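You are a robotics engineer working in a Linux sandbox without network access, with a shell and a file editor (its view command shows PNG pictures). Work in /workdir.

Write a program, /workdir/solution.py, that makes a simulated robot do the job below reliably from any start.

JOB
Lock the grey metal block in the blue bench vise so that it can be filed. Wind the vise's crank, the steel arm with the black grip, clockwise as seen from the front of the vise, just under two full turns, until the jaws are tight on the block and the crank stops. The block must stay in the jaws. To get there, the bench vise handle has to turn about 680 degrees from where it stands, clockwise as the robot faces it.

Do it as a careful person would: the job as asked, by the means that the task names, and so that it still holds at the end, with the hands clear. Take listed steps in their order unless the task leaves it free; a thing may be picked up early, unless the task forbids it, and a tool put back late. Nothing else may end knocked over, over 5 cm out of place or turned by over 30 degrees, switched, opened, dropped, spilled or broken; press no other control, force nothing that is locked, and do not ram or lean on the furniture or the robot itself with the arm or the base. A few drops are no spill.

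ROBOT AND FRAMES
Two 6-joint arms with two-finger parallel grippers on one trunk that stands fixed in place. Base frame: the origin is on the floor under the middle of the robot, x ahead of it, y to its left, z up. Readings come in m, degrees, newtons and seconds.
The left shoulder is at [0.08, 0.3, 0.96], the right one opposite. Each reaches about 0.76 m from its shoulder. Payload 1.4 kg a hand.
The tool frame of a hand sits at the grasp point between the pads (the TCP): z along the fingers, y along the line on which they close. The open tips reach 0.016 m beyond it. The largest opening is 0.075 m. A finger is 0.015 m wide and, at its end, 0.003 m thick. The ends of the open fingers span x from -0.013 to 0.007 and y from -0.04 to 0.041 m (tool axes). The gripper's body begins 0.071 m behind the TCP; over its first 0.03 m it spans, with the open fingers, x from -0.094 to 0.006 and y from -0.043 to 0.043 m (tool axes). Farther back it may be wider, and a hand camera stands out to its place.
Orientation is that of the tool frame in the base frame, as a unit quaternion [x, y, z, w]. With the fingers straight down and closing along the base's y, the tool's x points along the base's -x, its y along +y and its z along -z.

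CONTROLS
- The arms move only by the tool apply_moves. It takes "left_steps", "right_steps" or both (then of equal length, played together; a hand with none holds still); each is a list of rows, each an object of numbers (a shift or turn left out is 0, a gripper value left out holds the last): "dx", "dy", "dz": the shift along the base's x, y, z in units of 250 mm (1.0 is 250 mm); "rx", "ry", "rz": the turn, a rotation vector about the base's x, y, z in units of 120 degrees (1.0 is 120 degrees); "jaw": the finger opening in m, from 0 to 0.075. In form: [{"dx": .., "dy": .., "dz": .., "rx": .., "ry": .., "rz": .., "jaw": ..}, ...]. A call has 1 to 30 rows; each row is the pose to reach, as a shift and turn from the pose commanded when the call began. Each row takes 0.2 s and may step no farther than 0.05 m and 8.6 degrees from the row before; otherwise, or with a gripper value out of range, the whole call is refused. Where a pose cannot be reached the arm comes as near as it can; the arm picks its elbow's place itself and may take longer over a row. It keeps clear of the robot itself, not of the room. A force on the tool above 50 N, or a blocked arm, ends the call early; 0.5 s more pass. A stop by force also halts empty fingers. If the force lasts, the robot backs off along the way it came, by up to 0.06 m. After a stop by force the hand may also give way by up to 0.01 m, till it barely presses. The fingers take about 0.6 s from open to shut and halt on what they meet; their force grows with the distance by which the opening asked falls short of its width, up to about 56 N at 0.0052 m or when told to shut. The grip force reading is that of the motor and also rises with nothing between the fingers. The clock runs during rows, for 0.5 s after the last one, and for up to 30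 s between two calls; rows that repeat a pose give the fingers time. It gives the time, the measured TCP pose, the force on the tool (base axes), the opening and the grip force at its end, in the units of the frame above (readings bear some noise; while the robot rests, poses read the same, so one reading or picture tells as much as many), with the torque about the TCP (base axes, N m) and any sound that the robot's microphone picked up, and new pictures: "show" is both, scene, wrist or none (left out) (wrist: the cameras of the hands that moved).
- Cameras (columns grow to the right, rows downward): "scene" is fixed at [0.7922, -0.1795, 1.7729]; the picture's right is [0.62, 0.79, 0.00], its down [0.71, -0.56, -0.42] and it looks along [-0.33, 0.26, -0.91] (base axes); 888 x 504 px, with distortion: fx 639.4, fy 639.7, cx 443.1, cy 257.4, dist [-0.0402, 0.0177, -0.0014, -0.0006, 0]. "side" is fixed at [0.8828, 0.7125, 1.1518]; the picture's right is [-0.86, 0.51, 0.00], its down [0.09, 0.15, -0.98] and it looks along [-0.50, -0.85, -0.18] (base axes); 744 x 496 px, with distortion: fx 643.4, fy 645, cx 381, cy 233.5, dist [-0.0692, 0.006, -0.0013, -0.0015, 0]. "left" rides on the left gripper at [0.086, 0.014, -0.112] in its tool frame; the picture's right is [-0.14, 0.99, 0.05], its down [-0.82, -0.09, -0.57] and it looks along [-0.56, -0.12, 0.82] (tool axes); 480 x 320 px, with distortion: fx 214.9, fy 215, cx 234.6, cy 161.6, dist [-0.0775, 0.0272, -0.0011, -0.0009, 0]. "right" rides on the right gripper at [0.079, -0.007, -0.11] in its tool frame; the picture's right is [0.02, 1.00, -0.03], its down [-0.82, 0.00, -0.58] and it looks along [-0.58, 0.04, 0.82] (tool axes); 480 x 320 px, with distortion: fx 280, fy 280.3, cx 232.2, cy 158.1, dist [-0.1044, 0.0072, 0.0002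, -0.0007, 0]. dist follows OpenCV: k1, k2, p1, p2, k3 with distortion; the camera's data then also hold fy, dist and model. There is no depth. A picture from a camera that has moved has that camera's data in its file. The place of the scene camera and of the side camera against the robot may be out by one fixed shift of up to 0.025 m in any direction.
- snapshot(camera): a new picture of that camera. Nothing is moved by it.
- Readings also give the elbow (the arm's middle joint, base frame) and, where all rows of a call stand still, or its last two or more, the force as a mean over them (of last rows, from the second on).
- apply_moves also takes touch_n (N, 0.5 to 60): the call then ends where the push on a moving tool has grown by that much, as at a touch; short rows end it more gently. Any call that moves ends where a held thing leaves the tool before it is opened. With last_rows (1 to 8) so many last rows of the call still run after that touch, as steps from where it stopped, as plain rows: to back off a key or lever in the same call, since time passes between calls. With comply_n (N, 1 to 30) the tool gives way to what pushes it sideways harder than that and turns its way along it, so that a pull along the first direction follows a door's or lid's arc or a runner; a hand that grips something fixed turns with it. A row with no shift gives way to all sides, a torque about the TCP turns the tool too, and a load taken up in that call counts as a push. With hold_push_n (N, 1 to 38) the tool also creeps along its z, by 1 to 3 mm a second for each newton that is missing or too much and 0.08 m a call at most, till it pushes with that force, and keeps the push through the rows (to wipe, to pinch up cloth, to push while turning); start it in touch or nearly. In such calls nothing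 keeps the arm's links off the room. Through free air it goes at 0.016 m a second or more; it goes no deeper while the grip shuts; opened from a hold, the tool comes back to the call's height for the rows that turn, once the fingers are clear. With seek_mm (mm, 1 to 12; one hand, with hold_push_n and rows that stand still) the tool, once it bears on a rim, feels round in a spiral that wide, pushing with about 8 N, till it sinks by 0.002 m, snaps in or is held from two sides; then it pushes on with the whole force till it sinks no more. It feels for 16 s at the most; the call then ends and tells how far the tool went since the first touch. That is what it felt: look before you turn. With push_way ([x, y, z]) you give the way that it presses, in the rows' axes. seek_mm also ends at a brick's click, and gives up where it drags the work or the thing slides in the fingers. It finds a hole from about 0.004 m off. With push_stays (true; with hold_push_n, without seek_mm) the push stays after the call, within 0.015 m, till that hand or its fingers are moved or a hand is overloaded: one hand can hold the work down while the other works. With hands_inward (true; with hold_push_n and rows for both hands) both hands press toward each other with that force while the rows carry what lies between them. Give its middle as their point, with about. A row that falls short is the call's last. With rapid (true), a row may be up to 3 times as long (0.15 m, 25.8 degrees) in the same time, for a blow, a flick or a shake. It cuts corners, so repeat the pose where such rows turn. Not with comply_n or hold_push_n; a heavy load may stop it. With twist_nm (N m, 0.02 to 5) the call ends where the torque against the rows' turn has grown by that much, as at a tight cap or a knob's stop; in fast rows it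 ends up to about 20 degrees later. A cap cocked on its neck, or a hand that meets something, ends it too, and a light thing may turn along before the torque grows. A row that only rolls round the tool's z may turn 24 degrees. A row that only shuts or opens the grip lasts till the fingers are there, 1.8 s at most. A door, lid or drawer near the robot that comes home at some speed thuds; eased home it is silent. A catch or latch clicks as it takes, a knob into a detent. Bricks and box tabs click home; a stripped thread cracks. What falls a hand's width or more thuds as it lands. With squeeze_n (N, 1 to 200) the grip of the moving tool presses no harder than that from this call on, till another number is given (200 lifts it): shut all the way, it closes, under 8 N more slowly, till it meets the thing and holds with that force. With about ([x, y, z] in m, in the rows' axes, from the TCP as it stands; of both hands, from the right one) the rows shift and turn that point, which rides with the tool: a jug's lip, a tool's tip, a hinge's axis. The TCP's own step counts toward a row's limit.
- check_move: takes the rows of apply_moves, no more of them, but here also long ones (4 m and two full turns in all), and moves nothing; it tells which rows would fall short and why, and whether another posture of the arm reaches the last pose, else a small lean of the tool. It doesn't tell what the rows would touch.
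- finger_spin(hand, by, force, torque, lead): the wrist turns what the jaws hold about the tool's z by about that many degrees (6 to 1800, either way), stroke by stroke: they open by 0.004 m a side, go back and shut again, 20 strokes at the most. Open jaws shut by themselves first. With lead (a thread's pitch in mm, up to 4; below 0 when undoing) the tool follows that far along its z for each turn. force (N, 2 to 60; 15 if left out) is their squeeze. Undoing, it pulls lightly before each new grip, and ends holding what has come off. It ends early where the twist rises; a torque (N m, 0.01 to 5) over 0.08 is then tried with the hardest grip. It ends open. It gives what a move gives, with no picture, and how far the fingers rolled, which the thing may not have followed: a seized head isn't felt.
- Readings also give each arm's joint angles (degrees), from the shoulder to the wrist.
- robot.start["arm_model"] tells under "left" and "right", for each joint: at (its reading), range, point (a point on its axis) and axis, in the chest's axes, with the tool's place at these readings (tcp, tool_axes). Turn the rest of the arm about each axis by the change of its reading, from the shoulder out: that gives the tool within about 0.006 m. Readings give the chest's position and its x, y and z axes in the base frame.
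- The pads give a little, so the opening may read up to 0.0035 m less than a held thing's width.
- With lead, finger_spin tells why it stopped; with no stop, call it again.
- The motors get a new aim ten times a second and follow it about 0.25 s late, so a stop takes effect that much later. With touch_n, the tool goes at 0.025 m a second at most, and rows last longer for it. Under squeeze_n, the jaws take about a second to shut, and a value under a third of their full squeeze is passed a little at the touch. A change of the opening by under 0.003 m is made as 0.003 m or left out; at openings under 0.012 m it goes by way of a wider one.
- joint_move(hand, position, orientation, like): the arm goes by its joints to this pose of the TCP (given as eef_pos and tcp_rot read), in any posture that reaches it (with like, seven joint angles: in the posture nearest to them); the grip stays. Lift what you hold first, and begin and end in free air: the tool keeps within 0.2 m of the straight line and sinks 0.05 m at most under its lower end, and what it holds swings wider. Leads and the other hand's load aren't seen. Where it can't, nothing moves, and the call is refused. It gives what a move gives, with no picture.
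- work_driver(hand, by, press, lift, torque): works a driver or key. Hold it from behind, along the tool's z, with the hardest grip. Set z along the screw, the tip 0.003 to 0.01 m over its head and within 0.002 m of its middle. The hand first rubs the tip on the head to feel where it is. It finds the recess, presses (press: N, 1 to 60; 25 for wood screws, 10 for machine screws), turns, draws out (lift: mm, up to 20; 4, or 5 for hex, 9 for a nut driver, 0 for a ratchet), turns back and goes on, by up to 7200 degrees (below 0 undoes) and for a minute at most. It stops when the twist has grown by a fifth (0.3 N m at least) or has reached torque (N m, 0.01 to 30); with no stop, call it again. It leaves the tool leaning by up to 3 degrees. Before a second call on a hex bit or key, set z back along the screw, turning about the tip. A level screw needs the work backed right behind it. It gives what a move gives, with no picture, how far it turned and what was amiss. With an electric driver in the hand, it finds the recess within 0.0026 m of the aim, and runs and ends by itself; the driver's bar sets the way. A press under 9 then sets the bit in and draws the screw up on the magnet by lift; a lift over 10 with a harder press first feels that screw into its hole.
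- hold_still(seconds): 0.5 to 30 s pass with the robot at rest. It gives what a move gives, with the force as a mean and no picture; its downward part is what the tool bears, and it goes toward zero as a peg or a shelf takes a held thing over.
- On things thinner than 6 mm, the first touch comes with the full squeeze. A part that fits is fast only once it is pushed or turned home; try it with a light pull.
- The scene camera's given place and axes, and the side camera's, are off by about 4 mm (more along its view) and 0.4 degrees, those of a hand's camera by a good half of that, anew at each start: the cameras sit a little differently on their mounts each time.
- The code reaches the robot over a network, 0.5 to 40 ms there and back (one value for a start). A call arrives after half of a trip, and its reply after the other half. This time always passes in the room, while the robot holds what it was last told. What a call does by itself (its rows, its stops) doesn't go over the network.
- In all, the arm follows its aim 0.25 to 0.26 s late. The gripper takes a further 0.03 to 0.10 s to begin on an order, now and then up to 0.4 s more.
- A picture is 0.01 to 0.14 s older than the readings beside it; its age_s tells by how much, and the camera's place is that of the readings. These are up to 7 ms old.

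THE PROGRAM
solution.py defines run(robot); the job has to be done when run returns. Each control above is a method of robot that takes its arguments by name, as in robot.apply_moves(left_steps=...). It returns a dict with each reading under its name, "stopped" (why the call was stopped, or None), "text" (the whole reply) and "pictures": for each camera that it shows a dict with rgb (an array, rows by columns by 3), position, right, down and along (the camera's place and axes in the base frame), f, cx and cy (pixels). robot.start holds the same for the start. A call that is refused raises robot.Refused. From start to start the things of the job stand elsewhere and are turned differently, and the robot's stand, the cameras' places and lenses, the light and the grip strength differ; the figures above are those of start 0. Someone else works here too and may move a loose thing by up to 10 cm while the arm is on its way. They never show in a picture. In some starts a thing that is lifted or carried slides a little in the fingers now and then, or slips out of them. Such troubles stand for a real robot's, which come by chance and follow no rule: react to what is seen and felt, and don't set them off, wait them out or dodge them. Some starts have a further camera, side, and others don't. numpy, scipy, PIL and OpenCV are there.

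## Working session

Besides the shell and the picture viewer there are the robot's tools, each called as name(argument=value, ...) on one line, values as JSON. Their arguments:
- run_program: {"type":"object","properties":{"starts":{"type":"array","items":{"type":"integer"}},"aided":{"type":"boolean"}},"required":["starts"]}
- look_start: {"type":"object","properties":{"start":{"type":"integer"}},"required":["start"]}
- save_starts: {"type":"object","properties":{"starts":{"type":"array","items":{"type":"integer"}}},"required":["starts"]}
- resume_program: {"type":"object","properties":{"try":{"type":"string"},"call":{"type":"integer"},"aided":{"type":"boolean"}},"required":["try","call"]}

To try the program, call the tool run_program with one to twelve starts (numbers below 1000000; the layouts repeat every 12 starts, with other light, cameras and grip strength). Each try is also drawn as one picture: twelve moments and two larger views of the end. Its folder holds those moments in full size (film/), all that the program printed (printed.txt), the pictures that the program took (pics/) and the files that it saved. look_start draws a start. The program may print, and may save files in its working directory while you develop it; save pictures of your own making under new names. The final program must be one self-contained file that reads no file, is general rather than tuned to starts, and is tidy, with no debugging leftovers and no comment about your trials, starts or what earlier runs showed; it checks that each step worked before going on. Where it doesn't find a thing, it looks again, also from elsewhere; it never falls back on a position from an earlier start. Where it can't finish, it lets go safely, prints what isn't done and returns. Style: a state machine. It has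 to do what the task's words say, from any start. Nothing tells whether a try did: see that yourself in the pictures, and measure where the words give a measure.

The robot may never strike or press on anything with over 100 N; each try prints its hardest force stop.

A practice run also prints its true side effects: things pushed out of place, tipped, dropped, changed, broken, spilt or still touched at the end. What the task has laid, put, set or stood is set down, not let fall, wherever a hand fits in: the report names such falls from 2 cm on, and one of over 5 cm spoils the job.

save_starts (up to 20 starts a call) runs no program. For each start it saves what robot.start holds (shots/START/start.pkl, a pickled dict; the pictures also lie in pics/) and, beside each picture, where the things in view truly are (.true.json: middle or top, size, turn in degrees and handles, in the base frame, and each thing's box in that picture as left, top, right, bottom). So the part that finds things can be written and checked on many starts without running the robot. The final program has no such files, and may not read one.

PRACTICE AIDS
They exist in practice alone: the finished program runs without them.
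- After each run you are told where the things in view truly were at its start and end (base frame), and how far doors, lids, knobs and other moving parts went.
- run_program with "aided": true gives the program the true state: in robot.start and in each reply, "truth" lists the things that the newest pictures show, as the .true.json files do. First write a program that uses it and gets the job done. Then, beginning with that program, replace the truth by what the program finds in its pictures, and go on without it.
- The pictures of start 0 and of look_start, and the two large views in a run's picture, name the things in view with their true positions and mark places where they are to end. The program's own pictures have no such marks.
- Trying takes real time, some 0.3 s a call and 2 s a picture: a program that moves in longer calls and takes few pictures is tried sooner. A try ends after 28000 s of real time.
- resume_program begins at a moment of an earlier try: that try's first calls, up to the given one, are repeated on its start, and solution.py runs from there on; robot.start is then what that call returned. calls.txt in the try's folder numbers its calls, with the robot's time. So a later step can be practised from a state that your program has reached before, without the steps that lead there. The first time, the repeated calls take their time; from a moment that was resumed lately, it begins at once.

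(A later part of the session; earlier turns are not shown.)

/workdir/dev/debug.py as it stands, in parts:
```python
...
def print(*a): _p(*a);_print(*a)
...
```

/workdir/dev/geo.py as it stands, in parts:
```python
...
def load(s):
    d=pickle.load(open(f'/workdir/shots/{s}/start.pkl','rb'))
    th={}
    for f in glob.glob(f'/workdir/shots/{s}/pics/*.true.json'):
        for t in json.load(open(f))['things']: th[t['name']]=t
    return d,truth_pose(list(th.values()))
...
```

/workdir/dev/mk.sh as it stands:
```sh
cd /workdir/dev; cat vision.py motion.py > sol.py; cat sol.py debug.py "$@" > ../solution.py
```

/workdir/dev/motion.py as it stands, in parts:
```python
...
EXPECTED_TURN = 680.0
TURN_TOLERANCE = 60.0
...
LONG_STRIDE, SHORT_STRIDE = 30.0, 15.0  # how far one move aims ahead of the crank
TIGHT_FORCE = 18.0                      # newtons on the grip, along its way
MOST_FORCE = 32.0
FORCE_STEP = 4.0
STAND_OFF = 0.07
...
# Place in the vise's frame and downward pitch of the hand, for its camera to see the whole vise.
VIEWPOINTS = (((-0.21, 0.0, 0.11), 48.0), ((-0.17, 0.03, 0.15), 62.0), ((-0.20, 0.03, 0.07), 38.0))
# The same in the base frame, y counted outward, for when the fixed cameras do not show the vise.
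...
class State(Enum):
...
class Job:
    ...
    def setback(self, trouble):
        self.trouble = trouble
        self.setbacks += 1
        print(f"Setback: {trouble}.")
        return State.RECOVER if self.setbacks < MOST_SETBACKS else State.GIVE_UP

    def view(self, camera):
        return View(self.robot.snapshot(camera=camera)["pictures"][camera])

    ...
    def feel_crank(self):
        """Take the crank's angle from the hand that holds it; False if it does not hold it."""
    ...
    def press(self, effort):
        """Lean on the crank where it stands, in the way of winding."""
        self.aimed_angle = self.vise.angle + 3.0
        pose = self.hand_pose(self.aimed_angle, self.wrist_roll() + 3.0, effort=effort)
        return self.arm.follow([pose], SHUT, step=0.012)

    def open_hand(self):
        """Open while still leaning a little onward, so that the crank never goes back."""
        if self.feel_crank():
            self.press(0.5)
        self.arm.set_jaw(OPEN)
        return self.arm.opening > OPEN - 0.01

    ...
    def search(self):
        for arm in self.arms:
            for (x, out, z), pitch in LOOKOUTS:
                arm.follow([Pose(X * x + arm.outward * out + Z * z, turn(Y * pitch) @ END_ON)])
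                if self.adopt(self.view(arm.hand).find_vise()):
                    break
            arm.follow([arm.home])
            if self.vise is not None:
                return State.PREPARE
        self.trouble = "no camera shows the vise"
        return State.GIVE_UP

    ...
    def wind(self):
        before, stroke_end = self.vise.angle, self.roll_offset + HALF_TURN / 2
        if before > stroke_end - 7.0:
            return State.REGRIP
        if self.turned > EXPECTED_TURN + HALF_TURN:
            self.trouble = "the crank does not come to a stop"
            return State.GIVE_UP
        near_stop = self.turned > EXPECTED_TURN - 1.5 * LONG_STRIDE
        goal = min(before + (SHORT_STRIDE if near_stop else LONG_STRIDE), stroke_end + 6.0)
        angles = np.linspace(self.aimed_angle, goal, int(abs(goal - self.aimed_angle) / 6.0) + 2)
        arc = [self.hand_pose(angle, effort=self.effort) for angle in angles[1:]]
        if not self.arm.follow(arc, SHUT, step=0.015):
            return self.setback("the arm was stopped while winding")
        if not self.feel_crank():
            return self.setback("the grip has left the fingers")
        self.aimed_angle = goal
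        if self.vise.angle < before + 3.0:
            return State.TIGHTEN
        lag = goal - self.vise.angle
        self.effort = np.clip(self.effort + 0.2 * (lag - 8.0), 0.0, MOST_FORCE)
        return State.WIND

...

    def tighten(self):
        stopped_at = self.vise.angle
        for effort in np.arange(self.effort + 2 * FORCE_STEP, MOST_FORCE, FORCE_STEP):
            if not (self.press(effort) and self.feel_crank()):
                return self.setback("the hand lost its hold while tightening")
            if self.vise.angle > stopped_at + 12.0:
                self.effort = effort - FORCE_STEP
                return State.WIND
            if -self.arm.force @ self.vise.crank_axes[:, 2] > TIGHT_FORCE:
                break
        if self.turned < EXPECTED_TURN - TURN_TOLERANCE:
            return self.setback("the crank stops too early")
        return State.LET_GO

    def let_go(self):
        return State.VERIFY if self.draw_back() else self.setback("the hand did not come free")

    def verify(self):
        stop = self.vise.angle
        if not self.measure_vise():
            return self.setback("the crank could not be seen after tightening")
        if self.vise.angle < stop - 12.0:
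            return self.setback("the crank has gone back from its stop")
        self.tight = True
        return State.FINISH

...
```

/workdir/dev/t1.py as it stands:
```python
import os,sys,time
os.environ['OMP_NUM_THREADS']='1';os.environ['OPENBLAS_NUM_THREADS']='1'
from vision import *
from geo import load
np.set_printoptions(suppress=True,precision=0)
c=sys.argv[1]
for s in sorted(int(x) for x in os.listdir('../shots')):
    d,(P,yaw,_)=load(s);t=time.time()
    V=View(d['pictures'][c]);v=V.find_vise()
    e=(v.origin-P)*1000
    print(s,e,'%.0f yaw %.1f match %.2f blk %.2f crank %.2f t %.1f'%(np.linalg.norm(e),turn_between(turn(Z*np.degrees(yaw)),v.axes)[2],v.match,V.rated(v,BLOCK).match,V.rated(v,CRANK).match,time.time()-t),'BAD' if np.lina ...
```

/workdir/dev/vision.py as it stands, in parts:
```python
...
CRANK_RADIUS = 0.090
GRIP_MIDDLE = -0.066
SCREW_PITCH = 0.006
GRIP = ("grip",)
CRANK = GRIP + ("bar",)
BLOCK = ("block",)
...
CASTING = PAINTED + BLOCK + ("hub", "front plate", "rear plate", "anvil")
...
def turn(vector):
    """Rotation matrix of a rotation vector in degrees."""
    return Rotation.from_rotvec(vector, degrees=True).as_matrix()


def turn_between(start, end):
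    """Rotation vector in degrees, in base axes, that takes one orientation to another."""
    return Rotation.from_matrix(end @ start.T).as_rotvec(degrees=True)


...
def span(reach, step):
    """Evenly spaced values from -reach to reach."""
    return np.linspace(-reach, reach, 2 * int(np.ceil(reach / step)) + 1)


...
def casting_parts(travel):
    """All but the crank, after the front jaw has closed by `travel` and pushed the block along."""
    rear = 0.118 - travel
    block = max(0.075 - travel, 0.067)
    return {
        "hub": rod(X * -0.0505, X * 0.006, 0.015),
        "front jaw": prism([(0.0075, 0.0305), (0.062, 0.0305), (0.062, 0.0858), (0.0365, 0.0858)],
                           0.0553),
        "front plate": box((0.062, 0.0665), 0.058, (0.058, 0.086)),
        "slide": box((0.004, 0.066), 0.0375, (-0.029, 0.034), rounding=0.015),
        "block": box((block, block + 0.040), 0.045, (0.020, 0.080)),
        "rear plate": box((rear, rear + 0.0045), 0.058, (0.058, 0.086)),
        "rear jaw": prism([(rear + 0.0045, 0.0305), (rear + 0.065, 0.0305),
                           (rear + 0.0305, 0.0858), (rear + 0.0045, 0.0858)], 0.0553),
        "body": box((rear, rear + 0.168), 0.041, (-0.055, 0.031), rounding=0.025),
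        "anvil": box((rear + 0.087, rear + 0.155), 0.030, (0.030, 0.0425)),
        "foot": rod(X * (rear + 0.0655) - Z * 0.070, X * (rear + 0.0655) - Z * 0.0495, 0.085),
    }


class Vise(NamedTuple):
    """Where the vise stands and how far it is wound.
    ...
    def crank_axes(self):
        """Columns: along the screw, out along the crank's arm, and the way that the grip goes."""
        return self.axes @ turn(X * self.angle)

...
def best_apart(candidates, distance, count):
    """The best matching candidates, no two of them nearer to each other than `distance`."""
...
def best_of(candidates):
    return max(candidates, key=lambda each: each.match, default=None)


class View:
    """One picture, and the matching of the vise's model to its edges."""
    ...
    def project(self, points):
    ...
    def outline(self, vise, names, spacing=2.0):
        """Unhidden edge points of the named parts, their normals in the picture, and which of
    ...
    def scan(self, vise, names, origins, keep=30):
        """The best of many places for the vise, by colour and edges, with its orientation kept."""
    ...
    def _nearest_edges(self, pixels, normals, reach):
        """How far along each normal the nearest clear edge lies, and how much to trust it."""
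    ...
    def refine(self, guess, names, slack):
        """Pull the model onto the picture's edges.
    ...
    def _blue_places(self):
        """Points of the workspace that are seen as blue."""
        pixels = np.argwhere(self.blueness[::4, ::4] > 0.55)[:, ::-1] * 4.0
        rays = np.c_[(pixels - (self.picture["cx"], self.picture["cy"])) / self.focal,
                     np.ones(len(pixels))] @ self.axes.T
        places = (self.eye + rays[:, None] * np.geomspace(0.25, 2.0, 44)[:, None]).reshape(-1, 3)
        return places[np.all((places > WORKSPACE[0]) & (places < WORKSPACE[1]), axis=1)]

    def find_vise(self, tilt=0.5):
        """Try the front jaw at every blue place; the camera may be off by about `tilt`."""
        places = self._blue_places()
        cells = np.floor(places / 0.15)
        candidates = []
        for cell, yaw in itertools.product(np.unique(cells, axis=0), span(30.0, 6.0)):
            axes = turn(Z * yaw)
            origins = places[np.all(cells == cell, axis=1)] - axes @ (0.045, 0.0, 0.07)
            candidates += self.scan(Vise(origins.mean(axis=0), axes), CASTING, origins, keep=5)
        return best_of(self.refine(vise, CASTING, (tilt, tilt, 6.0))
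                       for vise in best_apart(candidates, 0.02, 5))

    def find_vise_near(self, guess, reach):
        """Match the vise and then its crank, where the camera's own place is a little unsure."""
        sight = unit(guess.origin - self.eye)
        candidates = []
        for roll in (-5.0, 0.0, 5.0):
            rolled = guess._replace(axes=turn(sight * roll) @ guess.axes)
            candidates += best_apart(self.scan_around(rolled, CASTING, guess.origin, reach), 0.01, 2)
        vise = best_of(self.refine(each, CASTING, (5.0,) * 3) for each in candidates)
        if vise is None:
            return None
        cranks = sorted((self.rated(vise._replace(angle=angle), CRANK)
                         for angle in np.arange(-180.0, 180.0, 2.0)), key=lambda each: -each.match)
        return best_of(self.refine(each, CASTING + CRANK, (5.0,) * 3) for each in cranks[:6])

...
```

```bash
cd /workdir/dev; python3 - <<'E'
import json,glob,collections
print(collections.Counter(tuple(t.get('size',[t.get('now')])) for f in glob.glob('../shots/*/pics/*scene.true.json') for t in json.load(open(f))['things']))
s=open('vision.py').read()
def rep(a,b):
    global s
    assert s.count(a)==1,a
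    s=s.replace(a,b)
a=s.index("    def find_vise(self");b=s.index("    def find_vise_near")
s=s[:a]+'''    def _scan_jaw_places(self, places, yaws):
        """The best places for the vise, of those that put its front jaw on one of these points."""
        candidates = []
        for yaw in yaws:
            axes = turn(Z * yaw)
            origins = places - axes @ JAW_MIDDLE
            candidates += self.scan(Vise(origins.mean(axis=0), axes), CASTING, origins, keep=5)
        return candidates

    def find_vise(self, tilt=0.5):
        """Search the whole workspace. The camera's axes may be off by about `tilt`."""
        places = self._blue_places()
        cells = np.floor(places / 0.15)
        rough, candidates = [], []
        for cell in np.unique(cells, axis=0):
            rough += self._scan_jaw_places(places[np.all(cells == cell, axis=1)][::3], span(20, 20))
        for vise in best_apart(rough, 0.08, 3):
            near = np.linalg.norm(places - vise.origin - vise.axes @ JAW_MIDDLE, axis=1) < 0.07
            candidates += self._scan_jaw_places(places[near], span(30, 6))
        return best_of(self.refine(vise, CASTING, (tilt, tilt, 6.0))
                       for vise in best_apart(candidates, 0.02, 5))

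'''+s[b:]
rep("GRIP_MIDDLE = -0.066\n","GRIP_MIDDLE = -0.066\nJAW_MIDDLE = np.array([0.045, 0.0, 0.07])\nBLOCK_HALF_LENGTH = 0.045\n")
rep("block + 0.040), 0.045,","block + 0.040), BLOCK_HALF_LENGTH,")
s+='''
    def block_match(self, vise):
        """How clearly the block's ends show between the jaws, from 0 to 1."""
        points, normals, _ = self.outline(vise, BLOCK)
        ends = np.isclose(np.abs((points - vise.origin) @ vise.axes[:, 1]), BLOCK_HALF_LENGTH)
        if not ends.any():
            return 0.0
        return self._nearest_edges(self.project(points[ends]), normals[ends], 5)[1].mean()
'''
open('vision.py','w').write(s)

s=open('motion.py').read()
rep("VIEWPOINTS = (((-0.21, 0.0, 0.11), 48.0), ((-0.17, 0.03, 0.15), 62.0), ((-0.20, 0.03, 0.07), 38.0))","VIEWPOINTS = (((-0.18, 0.0, 0.13), 58.0), ((-0.20, 0.0, 0.07), 38.0), ((-0.14, 0.0, 0.15), 68.0))")
rep("self.view(arm.hand).find_vise()","self.view(arm.hand).find_vise(tilt=4.0)")
rep('''        if self.feel_crank():
            self.press(0.5)
''','''        if self.feel_crank():
            self.press(0.0)
            self.feel_crank()
''')
a=s.index("    def tighten(self)");b=s.index("    def let_go")
s=s[:a]+'''    def tighten(self):
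        stopped_at = self.vise.angle
        early = self.turned < EXPECTED_TURN - TURN_TOLERANCE
        enough = MOST_FORCE if early else self.effort + TIGHT_FORCE
        effort, resistance = self.effort + FORCE_STEP, 0.0
        while effort < MOST_FORCE and (effort < enough or resistance < TIGHT_FORCE):
            effort += FORCE_STEP
            if not (self.press(effort) and self.feel_crank()):
                return self.setback("the hand lost its hold while tightening")
            if self.vise.angle > stopped_at + SHORT_STRIDE:
                self.effort = min(effort - FORCE_STEP, MOST_DRAG)
                return State.WIND
            resistance = -self.arm.force @ self.vise.crank_axes[:, 2]
        return self.setback("the crank stops too early") if early else State.LET_GO

'''+s[b:]
rep("0.0, MOST_FORCE)\n","0.0, MOST_DRAG)\n")
rep("MOST_FORCE = 32.0\n","MOST_DRAG, MOST_FORCE = 22.0, 28.0\n")
rep("stop - 12.0","stop - SHORT_STRIDE")
open('motion.py','w').write(s)
E
sh mk.sh
cat > t7.py <<'E'
import os,sys,time
os.environ['OMP_NUM_THREADS']='1';os.environ['OPENBLAS_NUM_THREADS']='1'
from vision import *
import pickle
from multiprocessing import Pool
D=[e for e in pickle.load(open('ref.pkl','rb')) if e['kind']=='look']
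def f(i):
    e=D[i];t=time.time();v=View(e['pic']).find_vise(4.)
    return '%2.0f:%3.0f:%3.0f:%.0fs'%(v.match*100,np.linalg.norm(v.origin-e['P'])*1000,turn_between(e['A'],v.axes)[2],time.time()-t)
if __name__=='__main__':
    R=Pool().map(f,range(len(D)))
    for i in range(0,len(D),4):print(D[i]['s'],' | '.join(R[i:i+4]))
E
python3 t7.py;  (timeout 400 python3 t1.py scene > t_scene.txt &  timeout 400 python3 t1.py side > t_side.txt; wait); for f in t_scene.txt t_side.txt; do wc -l $f; grep BAD $f;  python3 - $f <<'E'
import re,sys,numpy as np
np.set_printoptions(suppress=True)
A=np.array([[float(x) for x in re.search(r'\] (\S+) yaw (\S+) match (\S+) blk (\S+) crank (\S+) t (\S+)',l).groups()] for l in open(sys.argv[1])])
print((A[:,2]>=.45).sum());print(np.percentile(A[A[:,2]>=.45],[0,5,50,95,100],axis=0).round(2))
E
done
```

```text
Counter({(-180.0,): 100, (0.09, 0.04, 0.06): 100, (-0.003,): 98})
12 44: 11: -2:3s | 63: 15: -2:2s | 63: 15:  1:3s | 64: 15:  1:3s
13 56: 16:  0:3s | 40:207: -1:2s | 42: 66:-21:2s | 38:221:  2:2s
14 56: 15:  1:2s | 64: 10:  1:1s | 47: 36: -1:2s | 63: 29: -1:2s
15 58:  9: -3:2s | 38:267: -4:2s | 44:268: -5:3s | 41:263:  1:2s
16 58: 15: -3:1s | 62: 25: -3:1s | 50: 17: -1:2s | 62: 13: -1:2s
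17 65: 25: -4:2s | 45:194: -5:2s | 31:263: -1:1s | 62: 16: -0:1s
18 56: 22: -2:2s | 61: 19: -1:2s | 49:221:-21:2s | 64: 16: -4:2s
19 62: 40: -5:2s | 37:204: -7:2s | 38:198: -7:2s | 53: 66: -1:2s
20 62: 10: -3:2s | 44:238: -9:3s | 36:243: -2:2s | 54:  4: -1:2s
21 60: 18:  1:2s | 49: 46:  1:2s | 35:265: -0:2s | 62:  9: -1:2s
22 62: 24:  1:2s | 36:251:  5:2s | 41: 28: -1:2s | 47: 66:  1:2s
23 56: 10:  0:2s | 58:  6:  0:2s | 32:219:  1:1s | 52: 27: -2:1s
100 t_scene.txt
100
[[ 7.   -0.9   0.59  0.59  0.58  1.2 ]
 [11.   -0.5   0.64  0.64  0.62  1.5 ]
 [18.   -0.    0.68  0.81  0.74  2.1 ]
 [27.05  0.5   0.74  0.89  0.85  2.8 ]
 [32.    0.8   0.78  0.9   0.89  4.2 ]]
100 t_side.txt
1 [ 13.  54. -12.] 56 yaw -13.1 match 0.25 blk 0.13 crank 0.06 t 2.9 BAD
8 [-28. -85. -33.] 95 yaw 16.8 match 0.34 blk 0.25 crank 0.03 t 4.7 BAD
39 [ -29. -119.  -27.] 126 yaw 22.5 match 0.39 blk 0.31 crank 0.07 t 4.1 BAD
1040 [18. 52. -7.] 55 yaw -12.0 match 0.37 blk 0.31 crank 0.17 t 2.2 BAD
1057 [-114. -268.  165.] 335 yaw 22.5 match 0.30 blk 0.30 crank 0.04 t 3.0 BAD
50073 [ -30. -127.  -32.] 134 yaw 21.8 match 0.35 blk 0.25 crank 0.06 t 3.5 BAD
50079 [ -19. -115.  -31.] 121 yaw 21.7 match 0.36 blk 0.25 crank -0.01 t 3.1 BAD
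82
[[ 6.   -6.5   0.47  0.36  0.27  1.8 ]
 [10.05 -0.9   0.58  0.49  0.48  2.5 ]
 [18.   -0.1   0.67  0.65  0.72  3.35]
 [26.    0.3   0.72  0.75  0.83  4.7 ]
 [29.    0.4   0.73  0.79  0.87  7.2 ]]
```

run_program(starts=[12,13,14,15,16,17,18,19,20,21,22,23], aided=true)

```text
start 12: the program ran to its end; ended at 119 s after 78 calls; force stops 0; side effects: none; picture: runs/014_start12/film.png
truly, at the start (base frame, m): bench vise handle middle [0.605, 0.071, 0.947], turned to -180.0 degrees (shut -4620.0, open 2880.0); aluminium block middle [0.74, 0.036, 0.997], turned -89.0 degrees; bench vise jaw middle [0.728, 0.036, 0.966], slid to -0.003 (shut -0.077, open 0.048)
truly, at the end (base frame, m): bench vise handle middle [0.616, 0.063, 0.924], turned to 500.1 degrees (shut -4620.0, open 2880.0); aluminium block middle [0.743, 0.036, 0.997], turned -89.0 degrees; bench vise jaw middle [0.739, 0.036, 0.966], slid to 0.0083 (shut -0.077, open 0.048)
truly, parts that move: bench vise handle turns from -4620 (shut) to 2880 (open) degrees: -180 at the start, -180.9 to 500.1 on the way, 500.1 at the end; bench vise jaw slides from -77 (shut) to 48 (open) mm: -3 at the start, -3 to 8.3 on the way, 8.3 at the end; machine bench spark plug drawer slides from 0 (shut) to 368 (open) mm: 0 at the start, 0 to 0 on the way, 0 at the end; machine bench socket drawer slides from 0 (shut) to 368 (open) mm: 0 at the start, 0 to 0 on the way, 0 at the end
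Done: the crank stopped after 680 degrees.

start 13: the program ran to its end; ended at 142 s after 94 calls; force stops 0; side effects: none; picture: runs/014_start13/film.png
truly, at the start (base frame, m): bench vise handle middle [0.555, -0.088, 0.958], turned to -180.0 degrees (shut -4620.0, open 2880.0); aluminium block middle [0.685, -0.14, 1.008], turned -97.0 degrees; bench vise jaw middle [0.673, -0.139, 0.977], slid to -0.003 (shut -0.077, open 0.048)
truly, at the end (base frame, m): bench vise handle middle [0.565, -0.098, 0.935], turned to 499.7 degrees (shut -4620.0, open 2880.0); aluminium block middle [0.688, -0.14, 1.008], turned -97.0 degrees; bench vise jaw middle [0.684, -0.14, 0.977], slid to 0.0083 (shut -0.077, open 0.048); lift table release knob middle [0.384, 0.659, 0.586], turned to 0.0 degrees (shut 0.0, open 90.0)
truly, parts that move: bench vise handle turns from -4620 (shut) to 2880 (open) degrees: -180 at the start, -180.5 to 499.7 on the way, 499.7 at the end; bench vise jaw slides from -77 (shut) to 48 (open) mm: -3 at the start, -3 to 8.3 on the way, 8.3 at the end; lift table release knob turns from 0 (shut) to 90 (open) degrees: 0 at the start, 0 to 0 on the way, 0 at the end; machine bench spark plug drawer slides from 0 (shut) to 368 (open) mm: 0 at the start, 0 to 0 on the way, 0 at the end; machine bench socket drawer slides from 0 (shut) to 368 (open) mm: 0 at the start, 0 to 0 on the way, 0 at the end
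    !! apply_moves ["right hand out of reach, approached as far as the arm can: row 1 (row 1: the arm can't take that pose from this posture; short by 0.0 m and 3.0 degrees)"]
The right arm halted: out of reach.
    !! apply_moves ['right hand out of reach, approached as far as the arm can: row 3 (row 3: joint 4 at its end (1 is at the shoulder); short by 0.009 m and 5.0 degrees)']
The right arm halted: out of reach.
Setback: the arm was stopped while winding.
    !! apply_moves ['right hand out of reach, approached as far as the arm can: row 4 (row 4: joint 4 at its end (1 is at the shoulder); short by 0.013 m and 0.0 degrees)']
The right arm halted: out of reach.
Setback: the hand did not come free.
    !! apply_moves ["right hand out of reach, approached as far as the arm can: row 1 (row 1: the arm can't take that pose from this posture; short by 0.0 m and 3.0 degrees)"]
The right arm halted: out of reach.
    !! apply_moves ["right hand out of reach, approached as far as the arm can: row 1 (row 1: the arm can't take that pose from this posture; short by 0.0 m and 3.0 degrees)"]
The right arm halted: out of reach.
Done: the crank stopped after 680 degrees.

start 14: the program ran to its end; ended at 120 s after 74 calls; force stops 0; side effects: none; picture: runs/014_start14/film.png
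truly, at the start (base frame, m): bench vise handle middle [0.609, 0.029, 0.948], turned to -180.0 degrees (shut -4620.0, open 2880.0); aluminium block middle [0.74, -0.017, 0.998], turned -94.0 degrees; bench vise jaw middle [0.728, -0.016, 0.966], slid to -0.003 (shut -0.077, open 0.048)
truly, at the end (base frame, m): bench vise handle middle [0.619, 0.02, 0.925], turned to 500.2 degrees (shut -4620.0, open 2880.0); aluminium block middle [0.744, -0.017, 0.998], turned -94.0 degrees
truly, parts that move: bench vise handle turns from -4620 (shut) to 2880 (open) degrees: -180 at the start, -180.2 to 500.2 on the way, 500.2 at the end; bench vise jaw slides from -77 (shut) to 48 (open) mm: -3 at the start, -3 to 8.3 on the way, 8.3 at the end; machine bench spark plug drawer slides from 0 (shut) to 368 (open) mm: 0 at the start, 0 to 0 on the way, 0 at the end; machine bench socket drawer slides from 0 (shut) to 368 (open) mm: 0 at the start, 0 to 0 on the way, 0 at the end; bench grinder stone wheel turns from 0 (shut) to 360 (open) degrees: 0 at the start, 0 to 0 on the way, 0 at the end
Done: the crank stopped after 680 degrees.

start 15: the program ran to its end; ended at 122 s after 84 calls; force stops 0; side effects: none; picture: runs/014_start15/film.png
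truly, at the start (base frame, m): bench vise handle middle [0.606, -0.085, 0.958], turned to -180.0 degrees (shut -4620.0, open 2880.0); aluminium block middle [0.736, -0.136, 1.008], turned -96.0 degrees; bench vise jaw middle [0.724, -0.135, 0.976], slid to -0.003 (shut -0.077, open 0.048)
truly, at the end (base frame, m): bench vise handle middle [0.617, -0.094, 0.935], turned to 501.3 degrees (shut -4620.0, open 2880.0); aluminium block middle [0.739, -0.137, 1.008], turned -96.0 degrees; lift table pump handle middle [0.281, 0.741, 0.795], turned to 0.0 degrees (shut 0.0, open 40.0); bench vise jaw middle [0.736, -0.136, 0.976], slid to 0.0084 (shut -0.077, open 0.048); lift table release knob middle [0.432, 0.661, 0.586], turned to 0.0 degrees (shut 0.0, open 90.0)
truly, parts that move: bench vise handle turns from -4620 (shut) to 2880 (open) degrees: -180 at the start, -181.7 to 501.3 on the way, 501.3 at the end; bench vise jaw slides from -77 (shut) to 48 (open) mm: -3 at the start, -3 to 8.4 on the way, 8.4 at the end; lift table pump handle turns from 0 (shut) to 40 (open) degrees: 0 at the start, 0 to 0 on the way, 0 at the end; lift table release knob turns from 0 (shut) to 90 (open) degrees: 0 at the start, 0 to 0 on the way, 0 at the end; machine bench spark plug drawer slides from 0 (shut) to 368 (open) mm: 0 at the start, 0 to 0 on the way, 0 at the end; machine bench socket drawer slides from 0 (shut) to 368 (open) mm: 0 at the start, 0 to 0 on the way, 0 at the end
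Done: the crank stopped after 684 degrees.

start 16: the program ran to its end; ended at 120 s after 75 calls; force stops 0; side effects: none; picture: runs/014_start16/film.png
truly, at the start (base frame, m): bench vise handle middle [0.556, 0.03, 0.959], turned to -180.0 degrees (shut -4620.0, open 2880.0); aluminium block middle [0.693, 0.002, 1.009], turned -86.0 degrees; bench vise jaw middle [0.681, 0.001, 0.977], slid to -0.003 (shut -0.077, open 0.048)
truly, at the end (base frame, m): bench vise handle middle [0.567, 0.022, 0.936], turned to 501.0 degrees (shut -4620.0, open 2880.0); aluminium block middle [0.696, 0.002, 1.009], turned -86.0 degrees; bench vise jaw middle [0.692, 0.002, 0.977], slid to 0.0083 (shut -0.077, open 0.048)
truly, parts that move: bench vise handle turns from -4620 (shut) to 2880 (open) degrees: -180 at the start, -180 to 501 on the way, 501 at the end; bench vise jaw slides from -77 (shut) to 48 (open) mm: -3 at the start, -3 to 8.3 on the way, 8.3 at the end; machine bench spark plug drawer slides from 0 (shut) to 368 (open) mm: 0 at the start, 0 to 0 on the way, 0 at the end; machine bench socket drawer slides from 0 (shut) to 368 (open) mm: 0 at the start, 0 to 0 on the way, 0 at the end; bench grinder stone wheel turns from 0 (shut) to 360 (open) degrees: 0 at the start, 0 to 0 on the way, 0 at the end
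Done: the crank stopped after 681 degrees.

start 17: the program ran to its end; ended at 146 s after 95 calls; force stops 0; side effects: none; picture: runs/014_start17/film.png
truly, at the start (base frame, m): bench vise handle middle [0.612, -0.004, 0.945], turned to -180.0 degrees (shut -4620.0, open 2880.0); aluminium block middle [0.742, -0.056, 0.995], turned -96.0 degrees; bench vise jaw middle [0.73, -0.055, 0.963], slid to -0.003 (shut -0.077, open 0.048)
truly, at the end (base frame, m): bench vise handle middle [0.622, -0.014, 0.922], turned to 500.7 degrees (shut -4620.0, open 2880.0); aluminium block middle [0.745, -0.057, 0.995], turned -96.0 degrees; bench vise jaw middle [0.741, -0.056, 0.963], slid to 0.0083 (shut -0.077, open 0.048)
truly, parts that move: bench vise handle turns from -4620 (shut) to 2880 (open) degrees: -180 at the start, -180 to 501.2 on the way, 500.7 at the end; bench vise jaw slides from -77 (shut) to 48 (open) mm: -3 at the start, -3 to 8.4 on the way, 8.3 at the end; machine bench spark plug drawer slides from 0 (shut) to 368 (open) mm: 0 at the start, 0 to 0 on the way, 0 at the end; machine bench socket drawer slides from 0 (shut) to 368 (open) mm: 0 at the start, 0 to 0 on the way, 0 at the end
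    !! apply_moves ['stopped in row 5 (right hand): the arm was blocked (hand on something outside); the commanded pose is now the measured one']
The right arm halted: stopped in row 5 (right hand): the arm was blocked (hand on something outside); the commanded pose is now the measured one.
Setback: the hand lost its hold while tightening.
Done: the crank stopped after 681 degrees.

start 18: the program ran to its end; ended at 243 s after 168 calls; force stops 0; side effects: none; picture: runs/014_start18/film.png
truly, at the start (base frame, m): bench vise handle middle [0.6, 0.043, 0.955], turned to -180.0 degrees (shut -4620.0, open 2880.0); aluminium block middle [0.734, 0.004, 1.005], turned -91.0 degrees; bench vise jaw middle [0.722, 0.004, 0.973], slid to -0.003 (shut -0.077, open 0.048)
truly, at the end (base frame, m): bench vise handle middle [0.611, 0.034, 0.931], turned to 499.5 degrees (shut -4620.0, open 2880.0); aluminium block middle [0.737, 0.004, 1.005], turned -91.0 degrees
truly, parts that move: bench vise handle turns from -4620 (shut) to 2880 (open) degrees: -180 at the start, -180 to 500.5 on the way, 499.5 at the end; bench vise jaw slides from -77 (shut) to 48 (open) mm: -3 at the start, -3 to 8.3 on the way, 8.3 at the end; machine bench spark plug drawer slides from 0 (shut) to 368 (open) mm: 0 at the start, 0 to 0 on the way, 0 at the end; machine bench socket drawer slides from 0 (shut) to 368 (open) mm: 0 at the start, 0 to 0 on the way, 0 at the end
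    !! apply_moves ['stopped in row 5 (right hand): the arm was blocked (hand on something outside); the commanded pose is now the measured one']
The right arm halted: stopped in row 5 (right hand): the arm was blocked (hand on something outside); the commanded pose is now the measured one.
Setback: the hand lost its hold while tightening.
Setback: the grip has left the fingers.
    !! apply_moves ['stopped in row 5 (right hand): the arm was blocked (hand on something outside); the commanded pose is now the measured one']
The right arm halted: stopped in row 5 (right hand): the arm was blocked (hand on something outside); the commanded pose is now the measured one.
Setback: the hand lost its hold while tightening.
    !! apply_moves ['stopped in row 5 (right hand): the arm was blocked (hand on something outside); the commanded pose is now the measured one']
The right arm halted: stopped in row 5 (right hand): the arm was blocked (hand on something outside); the commanded pose is now the measured one.
Setback: the hand lost its hold while tightening.
Setback: the grip has left the fingers.
    !! apply_moves ['stopped in row 5 (right hand): the arm was blocked (hand on something outside); the commanded pose is now the measured one']
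The right arm halted: stopped in row 5 (right hand): the arm was blocked (hand on something outside); the commanded pose is now the measured one.
Setback: the hand lost its hold while tightening.
Not done: the vise is not known to be tight, as the hand lost its hold while tightening. The crank has been turned by 681 degrees.

start 19: the program ran to its end; ended at 144 s after 99 calls; force stops 0; side effects: none; picture: runs/014_start19/film.png
truly, at the start (base frame, m): bench vise handle middle [0.567, -0.021, 0.959], turned to -180.0 degrees (shut -4620.0, open 2880.0); aluminium block middle [0.702, -0.059, 1.009], turned -90.0 degrees; bench vise jaw middle [0.69, -0.059, 0.978], slid to -0.003 (shut -0.077, open 0.048)
truly, at the end (base frame, m): bench vise handle middle [0.579, -0.03, 0.936], turned to 500.2 degrees (shut -4620.0, open 2880.0); aluminium block middle [0.705, -0.059, 1.009], turned -90.0 degrees; bench vise jaw middle [0.701, -0.059, 0.978], slid to 0.0083 (shut -0.077, open 0.048); lift table pump handle middle [0.157, 0.765, 0.796], turned to 0.0 degrees (shut 0.0, open 40.0); lift table release knob middle [0.316, 0.702, 0.587], turned to 0.0 degrees (shut 0.0, open 90.0)
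truly, parts that move: bench vise handle turns from -4620 (shut) to 2880 (open) degrees: -180 at the start, -181.3 to 500.7 on the way, 500.2 at the end; bench vise jaw slides from -77 (shut) to 48 (open) mm: -3 at the start, -3 to 8.3 on the way, 8.3 at the end; lift table pump handle turns from 0 (shut) to 40 (open) degrees: 0 at the start, 0 to 0 on the way, 0 at the end; machine bench spark plug drawer slides from 0 (shut) to 368 (open) mm: 0 at the start, 0 to 0 on the way, 0 at the end; machine bench socket drawer slides from 0 (shut) to 368 (open) mm: 0 at the start, 0 to 0 on the way, 0 at the end; lift table release knob turns from 0 (shut) to 90 (open) degrees: 0 at the start, 0 to 0 on the way, 0 at the end
    !! apply_moves ['stopped in row 4 (right hand): the arm was blocked (hand on something outside); the commanded pose is now the measured one']
The right arm halted: stopped in row 4 (right hand): the arm was blocked (hand on something outside); the commanded pose is now the measured one.
Setback: the hand lost its hold while tightening.
Done: the crank stopped after 680 degrees.

start 20: the program ran to its end; ended at 273 s after 202 calls; force stops 0; side effects: none; picture: runs/014_start20/film.png
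truly, at the start (base frame, m): bench vise handle middle [0.621, -0.04, 0.946], turned to -180.0 degrees (shut -4620.0, open 2880.0); aluminium block middle [0.753, -0.086, 0.996], turned -94.0 degrees; bench vise jaw middle [0.741, -0.085, 0.964], slid to -0.003 (shut -0.077, open 0.048)
truly, at the end (base frame, m): bench vise handle middle [0.632, -0.049, 0.923], turned to 500.7 degrees (shut -4620.0, open 2880.0); aluminium block middle [0.756, -0.086, 0.996], turned -94.0 degrees; lift table pump handle middle [0.26, 0.771, 0.783], turned to 0.0 degrees (shut 0.0, open 40.0); bench vise jaw middle [0.752, -0.086, 0.964], slid to 0.0083 (shut -0.077, open 0.048)
truly, parts that move: bench vise handle turns from -4620 (shut) to 2880 (open) degrees: -180 at the start, -180 to 501.4 on the way, 500.7 at the end; bench vise jaw slides from -77 (shut) to 48 (open) mm: -3 at the start, -3 to 8.4 on the way, 8.3 at the end; lift table pump handle turns from 0 (shut) to 40 (open) degrees: 0 at the start, 0 to 0 on the way, 0 at the end; machine bench spark plug drawer slides from 0 (shut) to 368 (open) mm: 0 at the start, 0 to 0 on the way, 0 at the end; machine bench socket drawer slides from 0 (shut) to 368 (open) mm: 0 at the start, 0 to 0 on the way, 0 at the end
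ile tightening.
    !! apply_moves ['stopped in row 5 (right hand): the arm was blocked (hand on something outside); the commanded pose is now the measured one']
The right arm halted: stopped in row 5 (right hand): the arm was blocked (hand on something outside); the commanded pose is now the measured one.
Setback: the hand lost its hold while tightening.
    !! apply_moves ["right hand out of reach, approached as far as the arm can: row 10 (row 10: the arm can't take that pose from this posture; short by 0.005 m and 1.0 degrees)"]
The right arm halted: out of reach.
    !! apply_moves ['stopped in row 5 (right hand): the arm was blocked (hand on something outside); the commanded pose is now the measured one']
The right arm halted: stopped in row 5 (right hand): the arm was blocked (hand on something outside); the commanded pose is now the measured one.
Setback: the hand lost its hold while tightening.
    !! apply_moves ['right hand out of reach, approached as far as the arm can: row 11 (row 11: joint 4 at its end (1 is at the shoulder); short by 0.005 m and 1.0 degrees)']
The right arm halted: out of reach.
    !! apply_moves ['stopped in row 5 (right hand): the arm was blocked (hand on something outside); the commanded pose is now the measured one']
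The right arm halted: stopped in row 5 (right hand): the arm was blocked (hand on something outside); the commanded pose is now the measured one.
Setback: the hand lost its hold while tightening.
    !! apply_moves ['stopped in row 5 (right hand): the arm was blocked (hand on something outside); the commanded pose is now the measured one']
The right arm halted: stopped in row 5 (right hand): the arm was blocked (hand on something outside); the commanded pose is now the measured one.
Setback: the hand lost its hold while tightening.
    !! apply_moves ["right hand out of reach, approached as far as the arm can: row 11 (row 11: the arm can't take that pose from this posture; short by 0.011 m and 3.0 degrees)"]
The right arm halted: out of reach.
    !! apply_moves ['stopped in row 5 (right hand): the arm was blocked (hand on something outside); the commanded pose is now the measured one']
The right arm halted: stopped in row 5 (right hand): the arm was blocked (hand on something outside); the commanded pose is now the measured one.
Setback: the hand lost its hold while tightening.
Not done: the vise is not known to be tight, as the hand lost its hold while tightening. The crank has been turned by 684 degrees.

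start 21: the program ran to its end; ended at 121 s after 78 calls; force stops 0; side effects: none; picture: runs/014_start21/film.png
truly, at the start (base frame, m): bench vise handle middle [0.639, 0.0, 0.954], turned to -180.0 degrees (shut -4620.0, open 2880.0); aluminium block middle [0.769, -0.051, 1.004], turned -96.0 degrees; bench vise jaw middle [0.757, -0.05, 0.972], slid to -0.003 (shut -0.077, open 0.048)
truly, at the end (base frame, m): bench vise handle middle [0.649, -0.01, 0.93], turned to 500.4 degrees (shut -4620.0, open 2880.0); aluminium block middle [0.772, -0.052, 1.004], turned -96.0 degrees
truly, parts that move: bench vise handle turns from -4620 (shut) to 2880 (open) degrees: -180 at the start, -180.1 to 500.4 on the way, 500.4 at the end; bench vise jaw slides from -77 (shut) to 48 (open) mm: -3 at the start, -3 to 8.3 on the way, 8.3 at the end; machine bench spark plug drawer slides from 0 (shut) to 368 (open) mm: 0 at the start, 0 to 0 on the way, 0 at the end; machine bench socket drawer slides from 0 (shut) to 368 (open) mm: 0 at the start, 0 to 0 on the way, 0 at the end
Done: the crank stopped after 683 degrees.

start 22: the program ran to its end; ended at 244 s after 180 calls; force stops 0; side effects: none; picture: runs/014_start22/film.png
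truly, at the start (base frame, m): bench vise handle middle [0.609, -0.069, 0.946], turned to -180.0 degrees (shut -4620.0, open 2880.0); aluminium block middle [0.74, -0.117, 0.996], turned -95.0 degrees; bench vise jaw middle [0.728, -0.116, 0.964], slid to -0.003 (shut -0.077, open 0.048)
truly, at the end (base frame, m): bench vise handle middle [0.62, -0.079, 0.922], turned to 499.7 degrees (shut -4620.0, open 2880.0); aluminium block middle [0.744, -0.117, 0.996], turned -95.0 degrees; bench vise jaw middle [0.74, -0.117, 0.964], slid to 0.0083 (shut -0.077, open 0.048); lift table release knob middle [0.415, 0.672, 0.574], turned to 0.0 degrees (shut 0.0, open 90.0)
truly, parts that move: bench vise handle turns from -4620 (shut) to 2880 (open) degrees: -180 at the start, -180 to 499.7 on the way, 499.7 at the end; bench vise jaw slides from -77 (shut) to 48 (open) mm: -3 at the start, -3 to 8.3 on the way, 8.3 at the end; lift table release knob turns from 0 (shut) to 90 (open) degrees: 0 at the start, 0 to 0 on the way, 0 at the end; machine bench spark plug drawer slides from 0 (shut) to 368 (open) mm: 0 at the start, 0 to 0 on the way, 0 at the end; machine bench socket drawer slides from 0 (shut) to 368 (open) mm: 0 at the start, 0 to 0 on the way, 0 at the end
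    !! apply_moves ["right hand out of reach, approached as far as the arm can: row 1 (row 1: the arm can't take that pose from this posture; short by 0.0 m and 3.0 degrees)"]
The right arm halted: out of reach.
    !! apply_moves ['stopped in row 5 (right hand): the arm was blocked (hand on something outside); the commanded pose is now the measured one']
The right arm halted: stopped in row 5 (right hand): the arm was blocked (hand on something outside); the commanded pose is now the measured one.
Setback: the hand lost its hold while tightening.
    !! apply_moves ["right hand out of reach, approached as far as the arm can: row 1 (row 1: the arm can't take that pose from this posture; short by 0.0 m and 6.0 degrees)"]
The right arm halted: out of reach.
Setback: the fingers did not shut on the grip.
    !! apply_moves ['stopped in row 5 (right hand): the arm was blocked (hand on something outside); the commanded pose is now the measured one']
The right arm halted: stopped in row 5 (right hand): the arm was blocked (hand on something outside); the commanded pose is now the measured one.
Setback: the hand lost its hold while tightening.
    !! apply_moves ["right hand out of reach, approached as far as the arm can: row 1 (row 1: the arm can't take that pose from this posture; short by 0.0 m and 5.0 degrees)"]
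The right arm halted: out of reach.
    !! apply_moves ['stopped in row 5 (right hand): the arm was blocked (hand on something outside); the commanded pose is now the measured one']
The right arm halted: stopped in row 5 (right hand): the arm was blocked (hand on something outside); the commanded pose is now the measured one.
Setback: the hand lost its hold while tightening.
    !! apply_moves ["right hand out of reach, approached as far as the arm can: row 1 (row 1: the arm can't take that pose from this posture; short by 0.0 m and 5.0 degrees)"]
The right arm halted: out of reach.
    !! apply_moves ['stopped in row 5 (right hand): the arm was blocked (hand on something outside); the commanded pose is now the measured one']
The right arm halted: stopped in row 5 (right hand): the arm was blocked (hand on something outside); the commanded pose is now the measured one.
Setback: the hand lost its hold while tightening.
Setback: the fingers did not shut on the grip.
Not done: the vise is not known to be tight, as the fingers did not shut on the grip. The crank has been turned by 679 degrees.

start 23: the program ran to its end; ended at 121 s after 76 calls; force stops 0; side effects: none; picture: runs/014_start23/film.png
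truly, at the start (base frame, m): bench vise handle middle [0.626, 0.01, 0.956], turned to -180.0 degrees (shut -4620.0, open 2880.0); aluminium block middle [0.757, -0.04, 1.006], turned -96.0 degrees; bench vise jaw middle [0.745, -0.039, 0.974], slid to -0.003 (shut -0.077, open 0.048)
truly, at the end (base frame, m): bench vise handle middle [0.636, 0.0, 0.932], turned to 500.4 degrees (shut -4620.0, open 2880.0); aluminium block middle [0.76, -0.04, 1.006], turned -96.0 degrees
truly, parts that move: bench vise handle turns from -4620 (shut) to 2880 (open) degrees: -180 at the start, -180 to 500.4 on the way, 500.4 at the end; bench vise jaw slides from -77 (shut) to 48 (open) mm: -3 at the start, -3 to 8.3 on the way, 8.3 at the end; machine bench spark plug drawer slides from 0 (shut) to 368 (open) mm: 0 at the start, 0 to 0 on the way, 0 at the end; machine bench socket drawer slides from 0 (shut) to 368 (open) mm: 0 at the start, 0 to 0 on the way, 0 at the end
Done: the crank stopped after 686 degrees.
```

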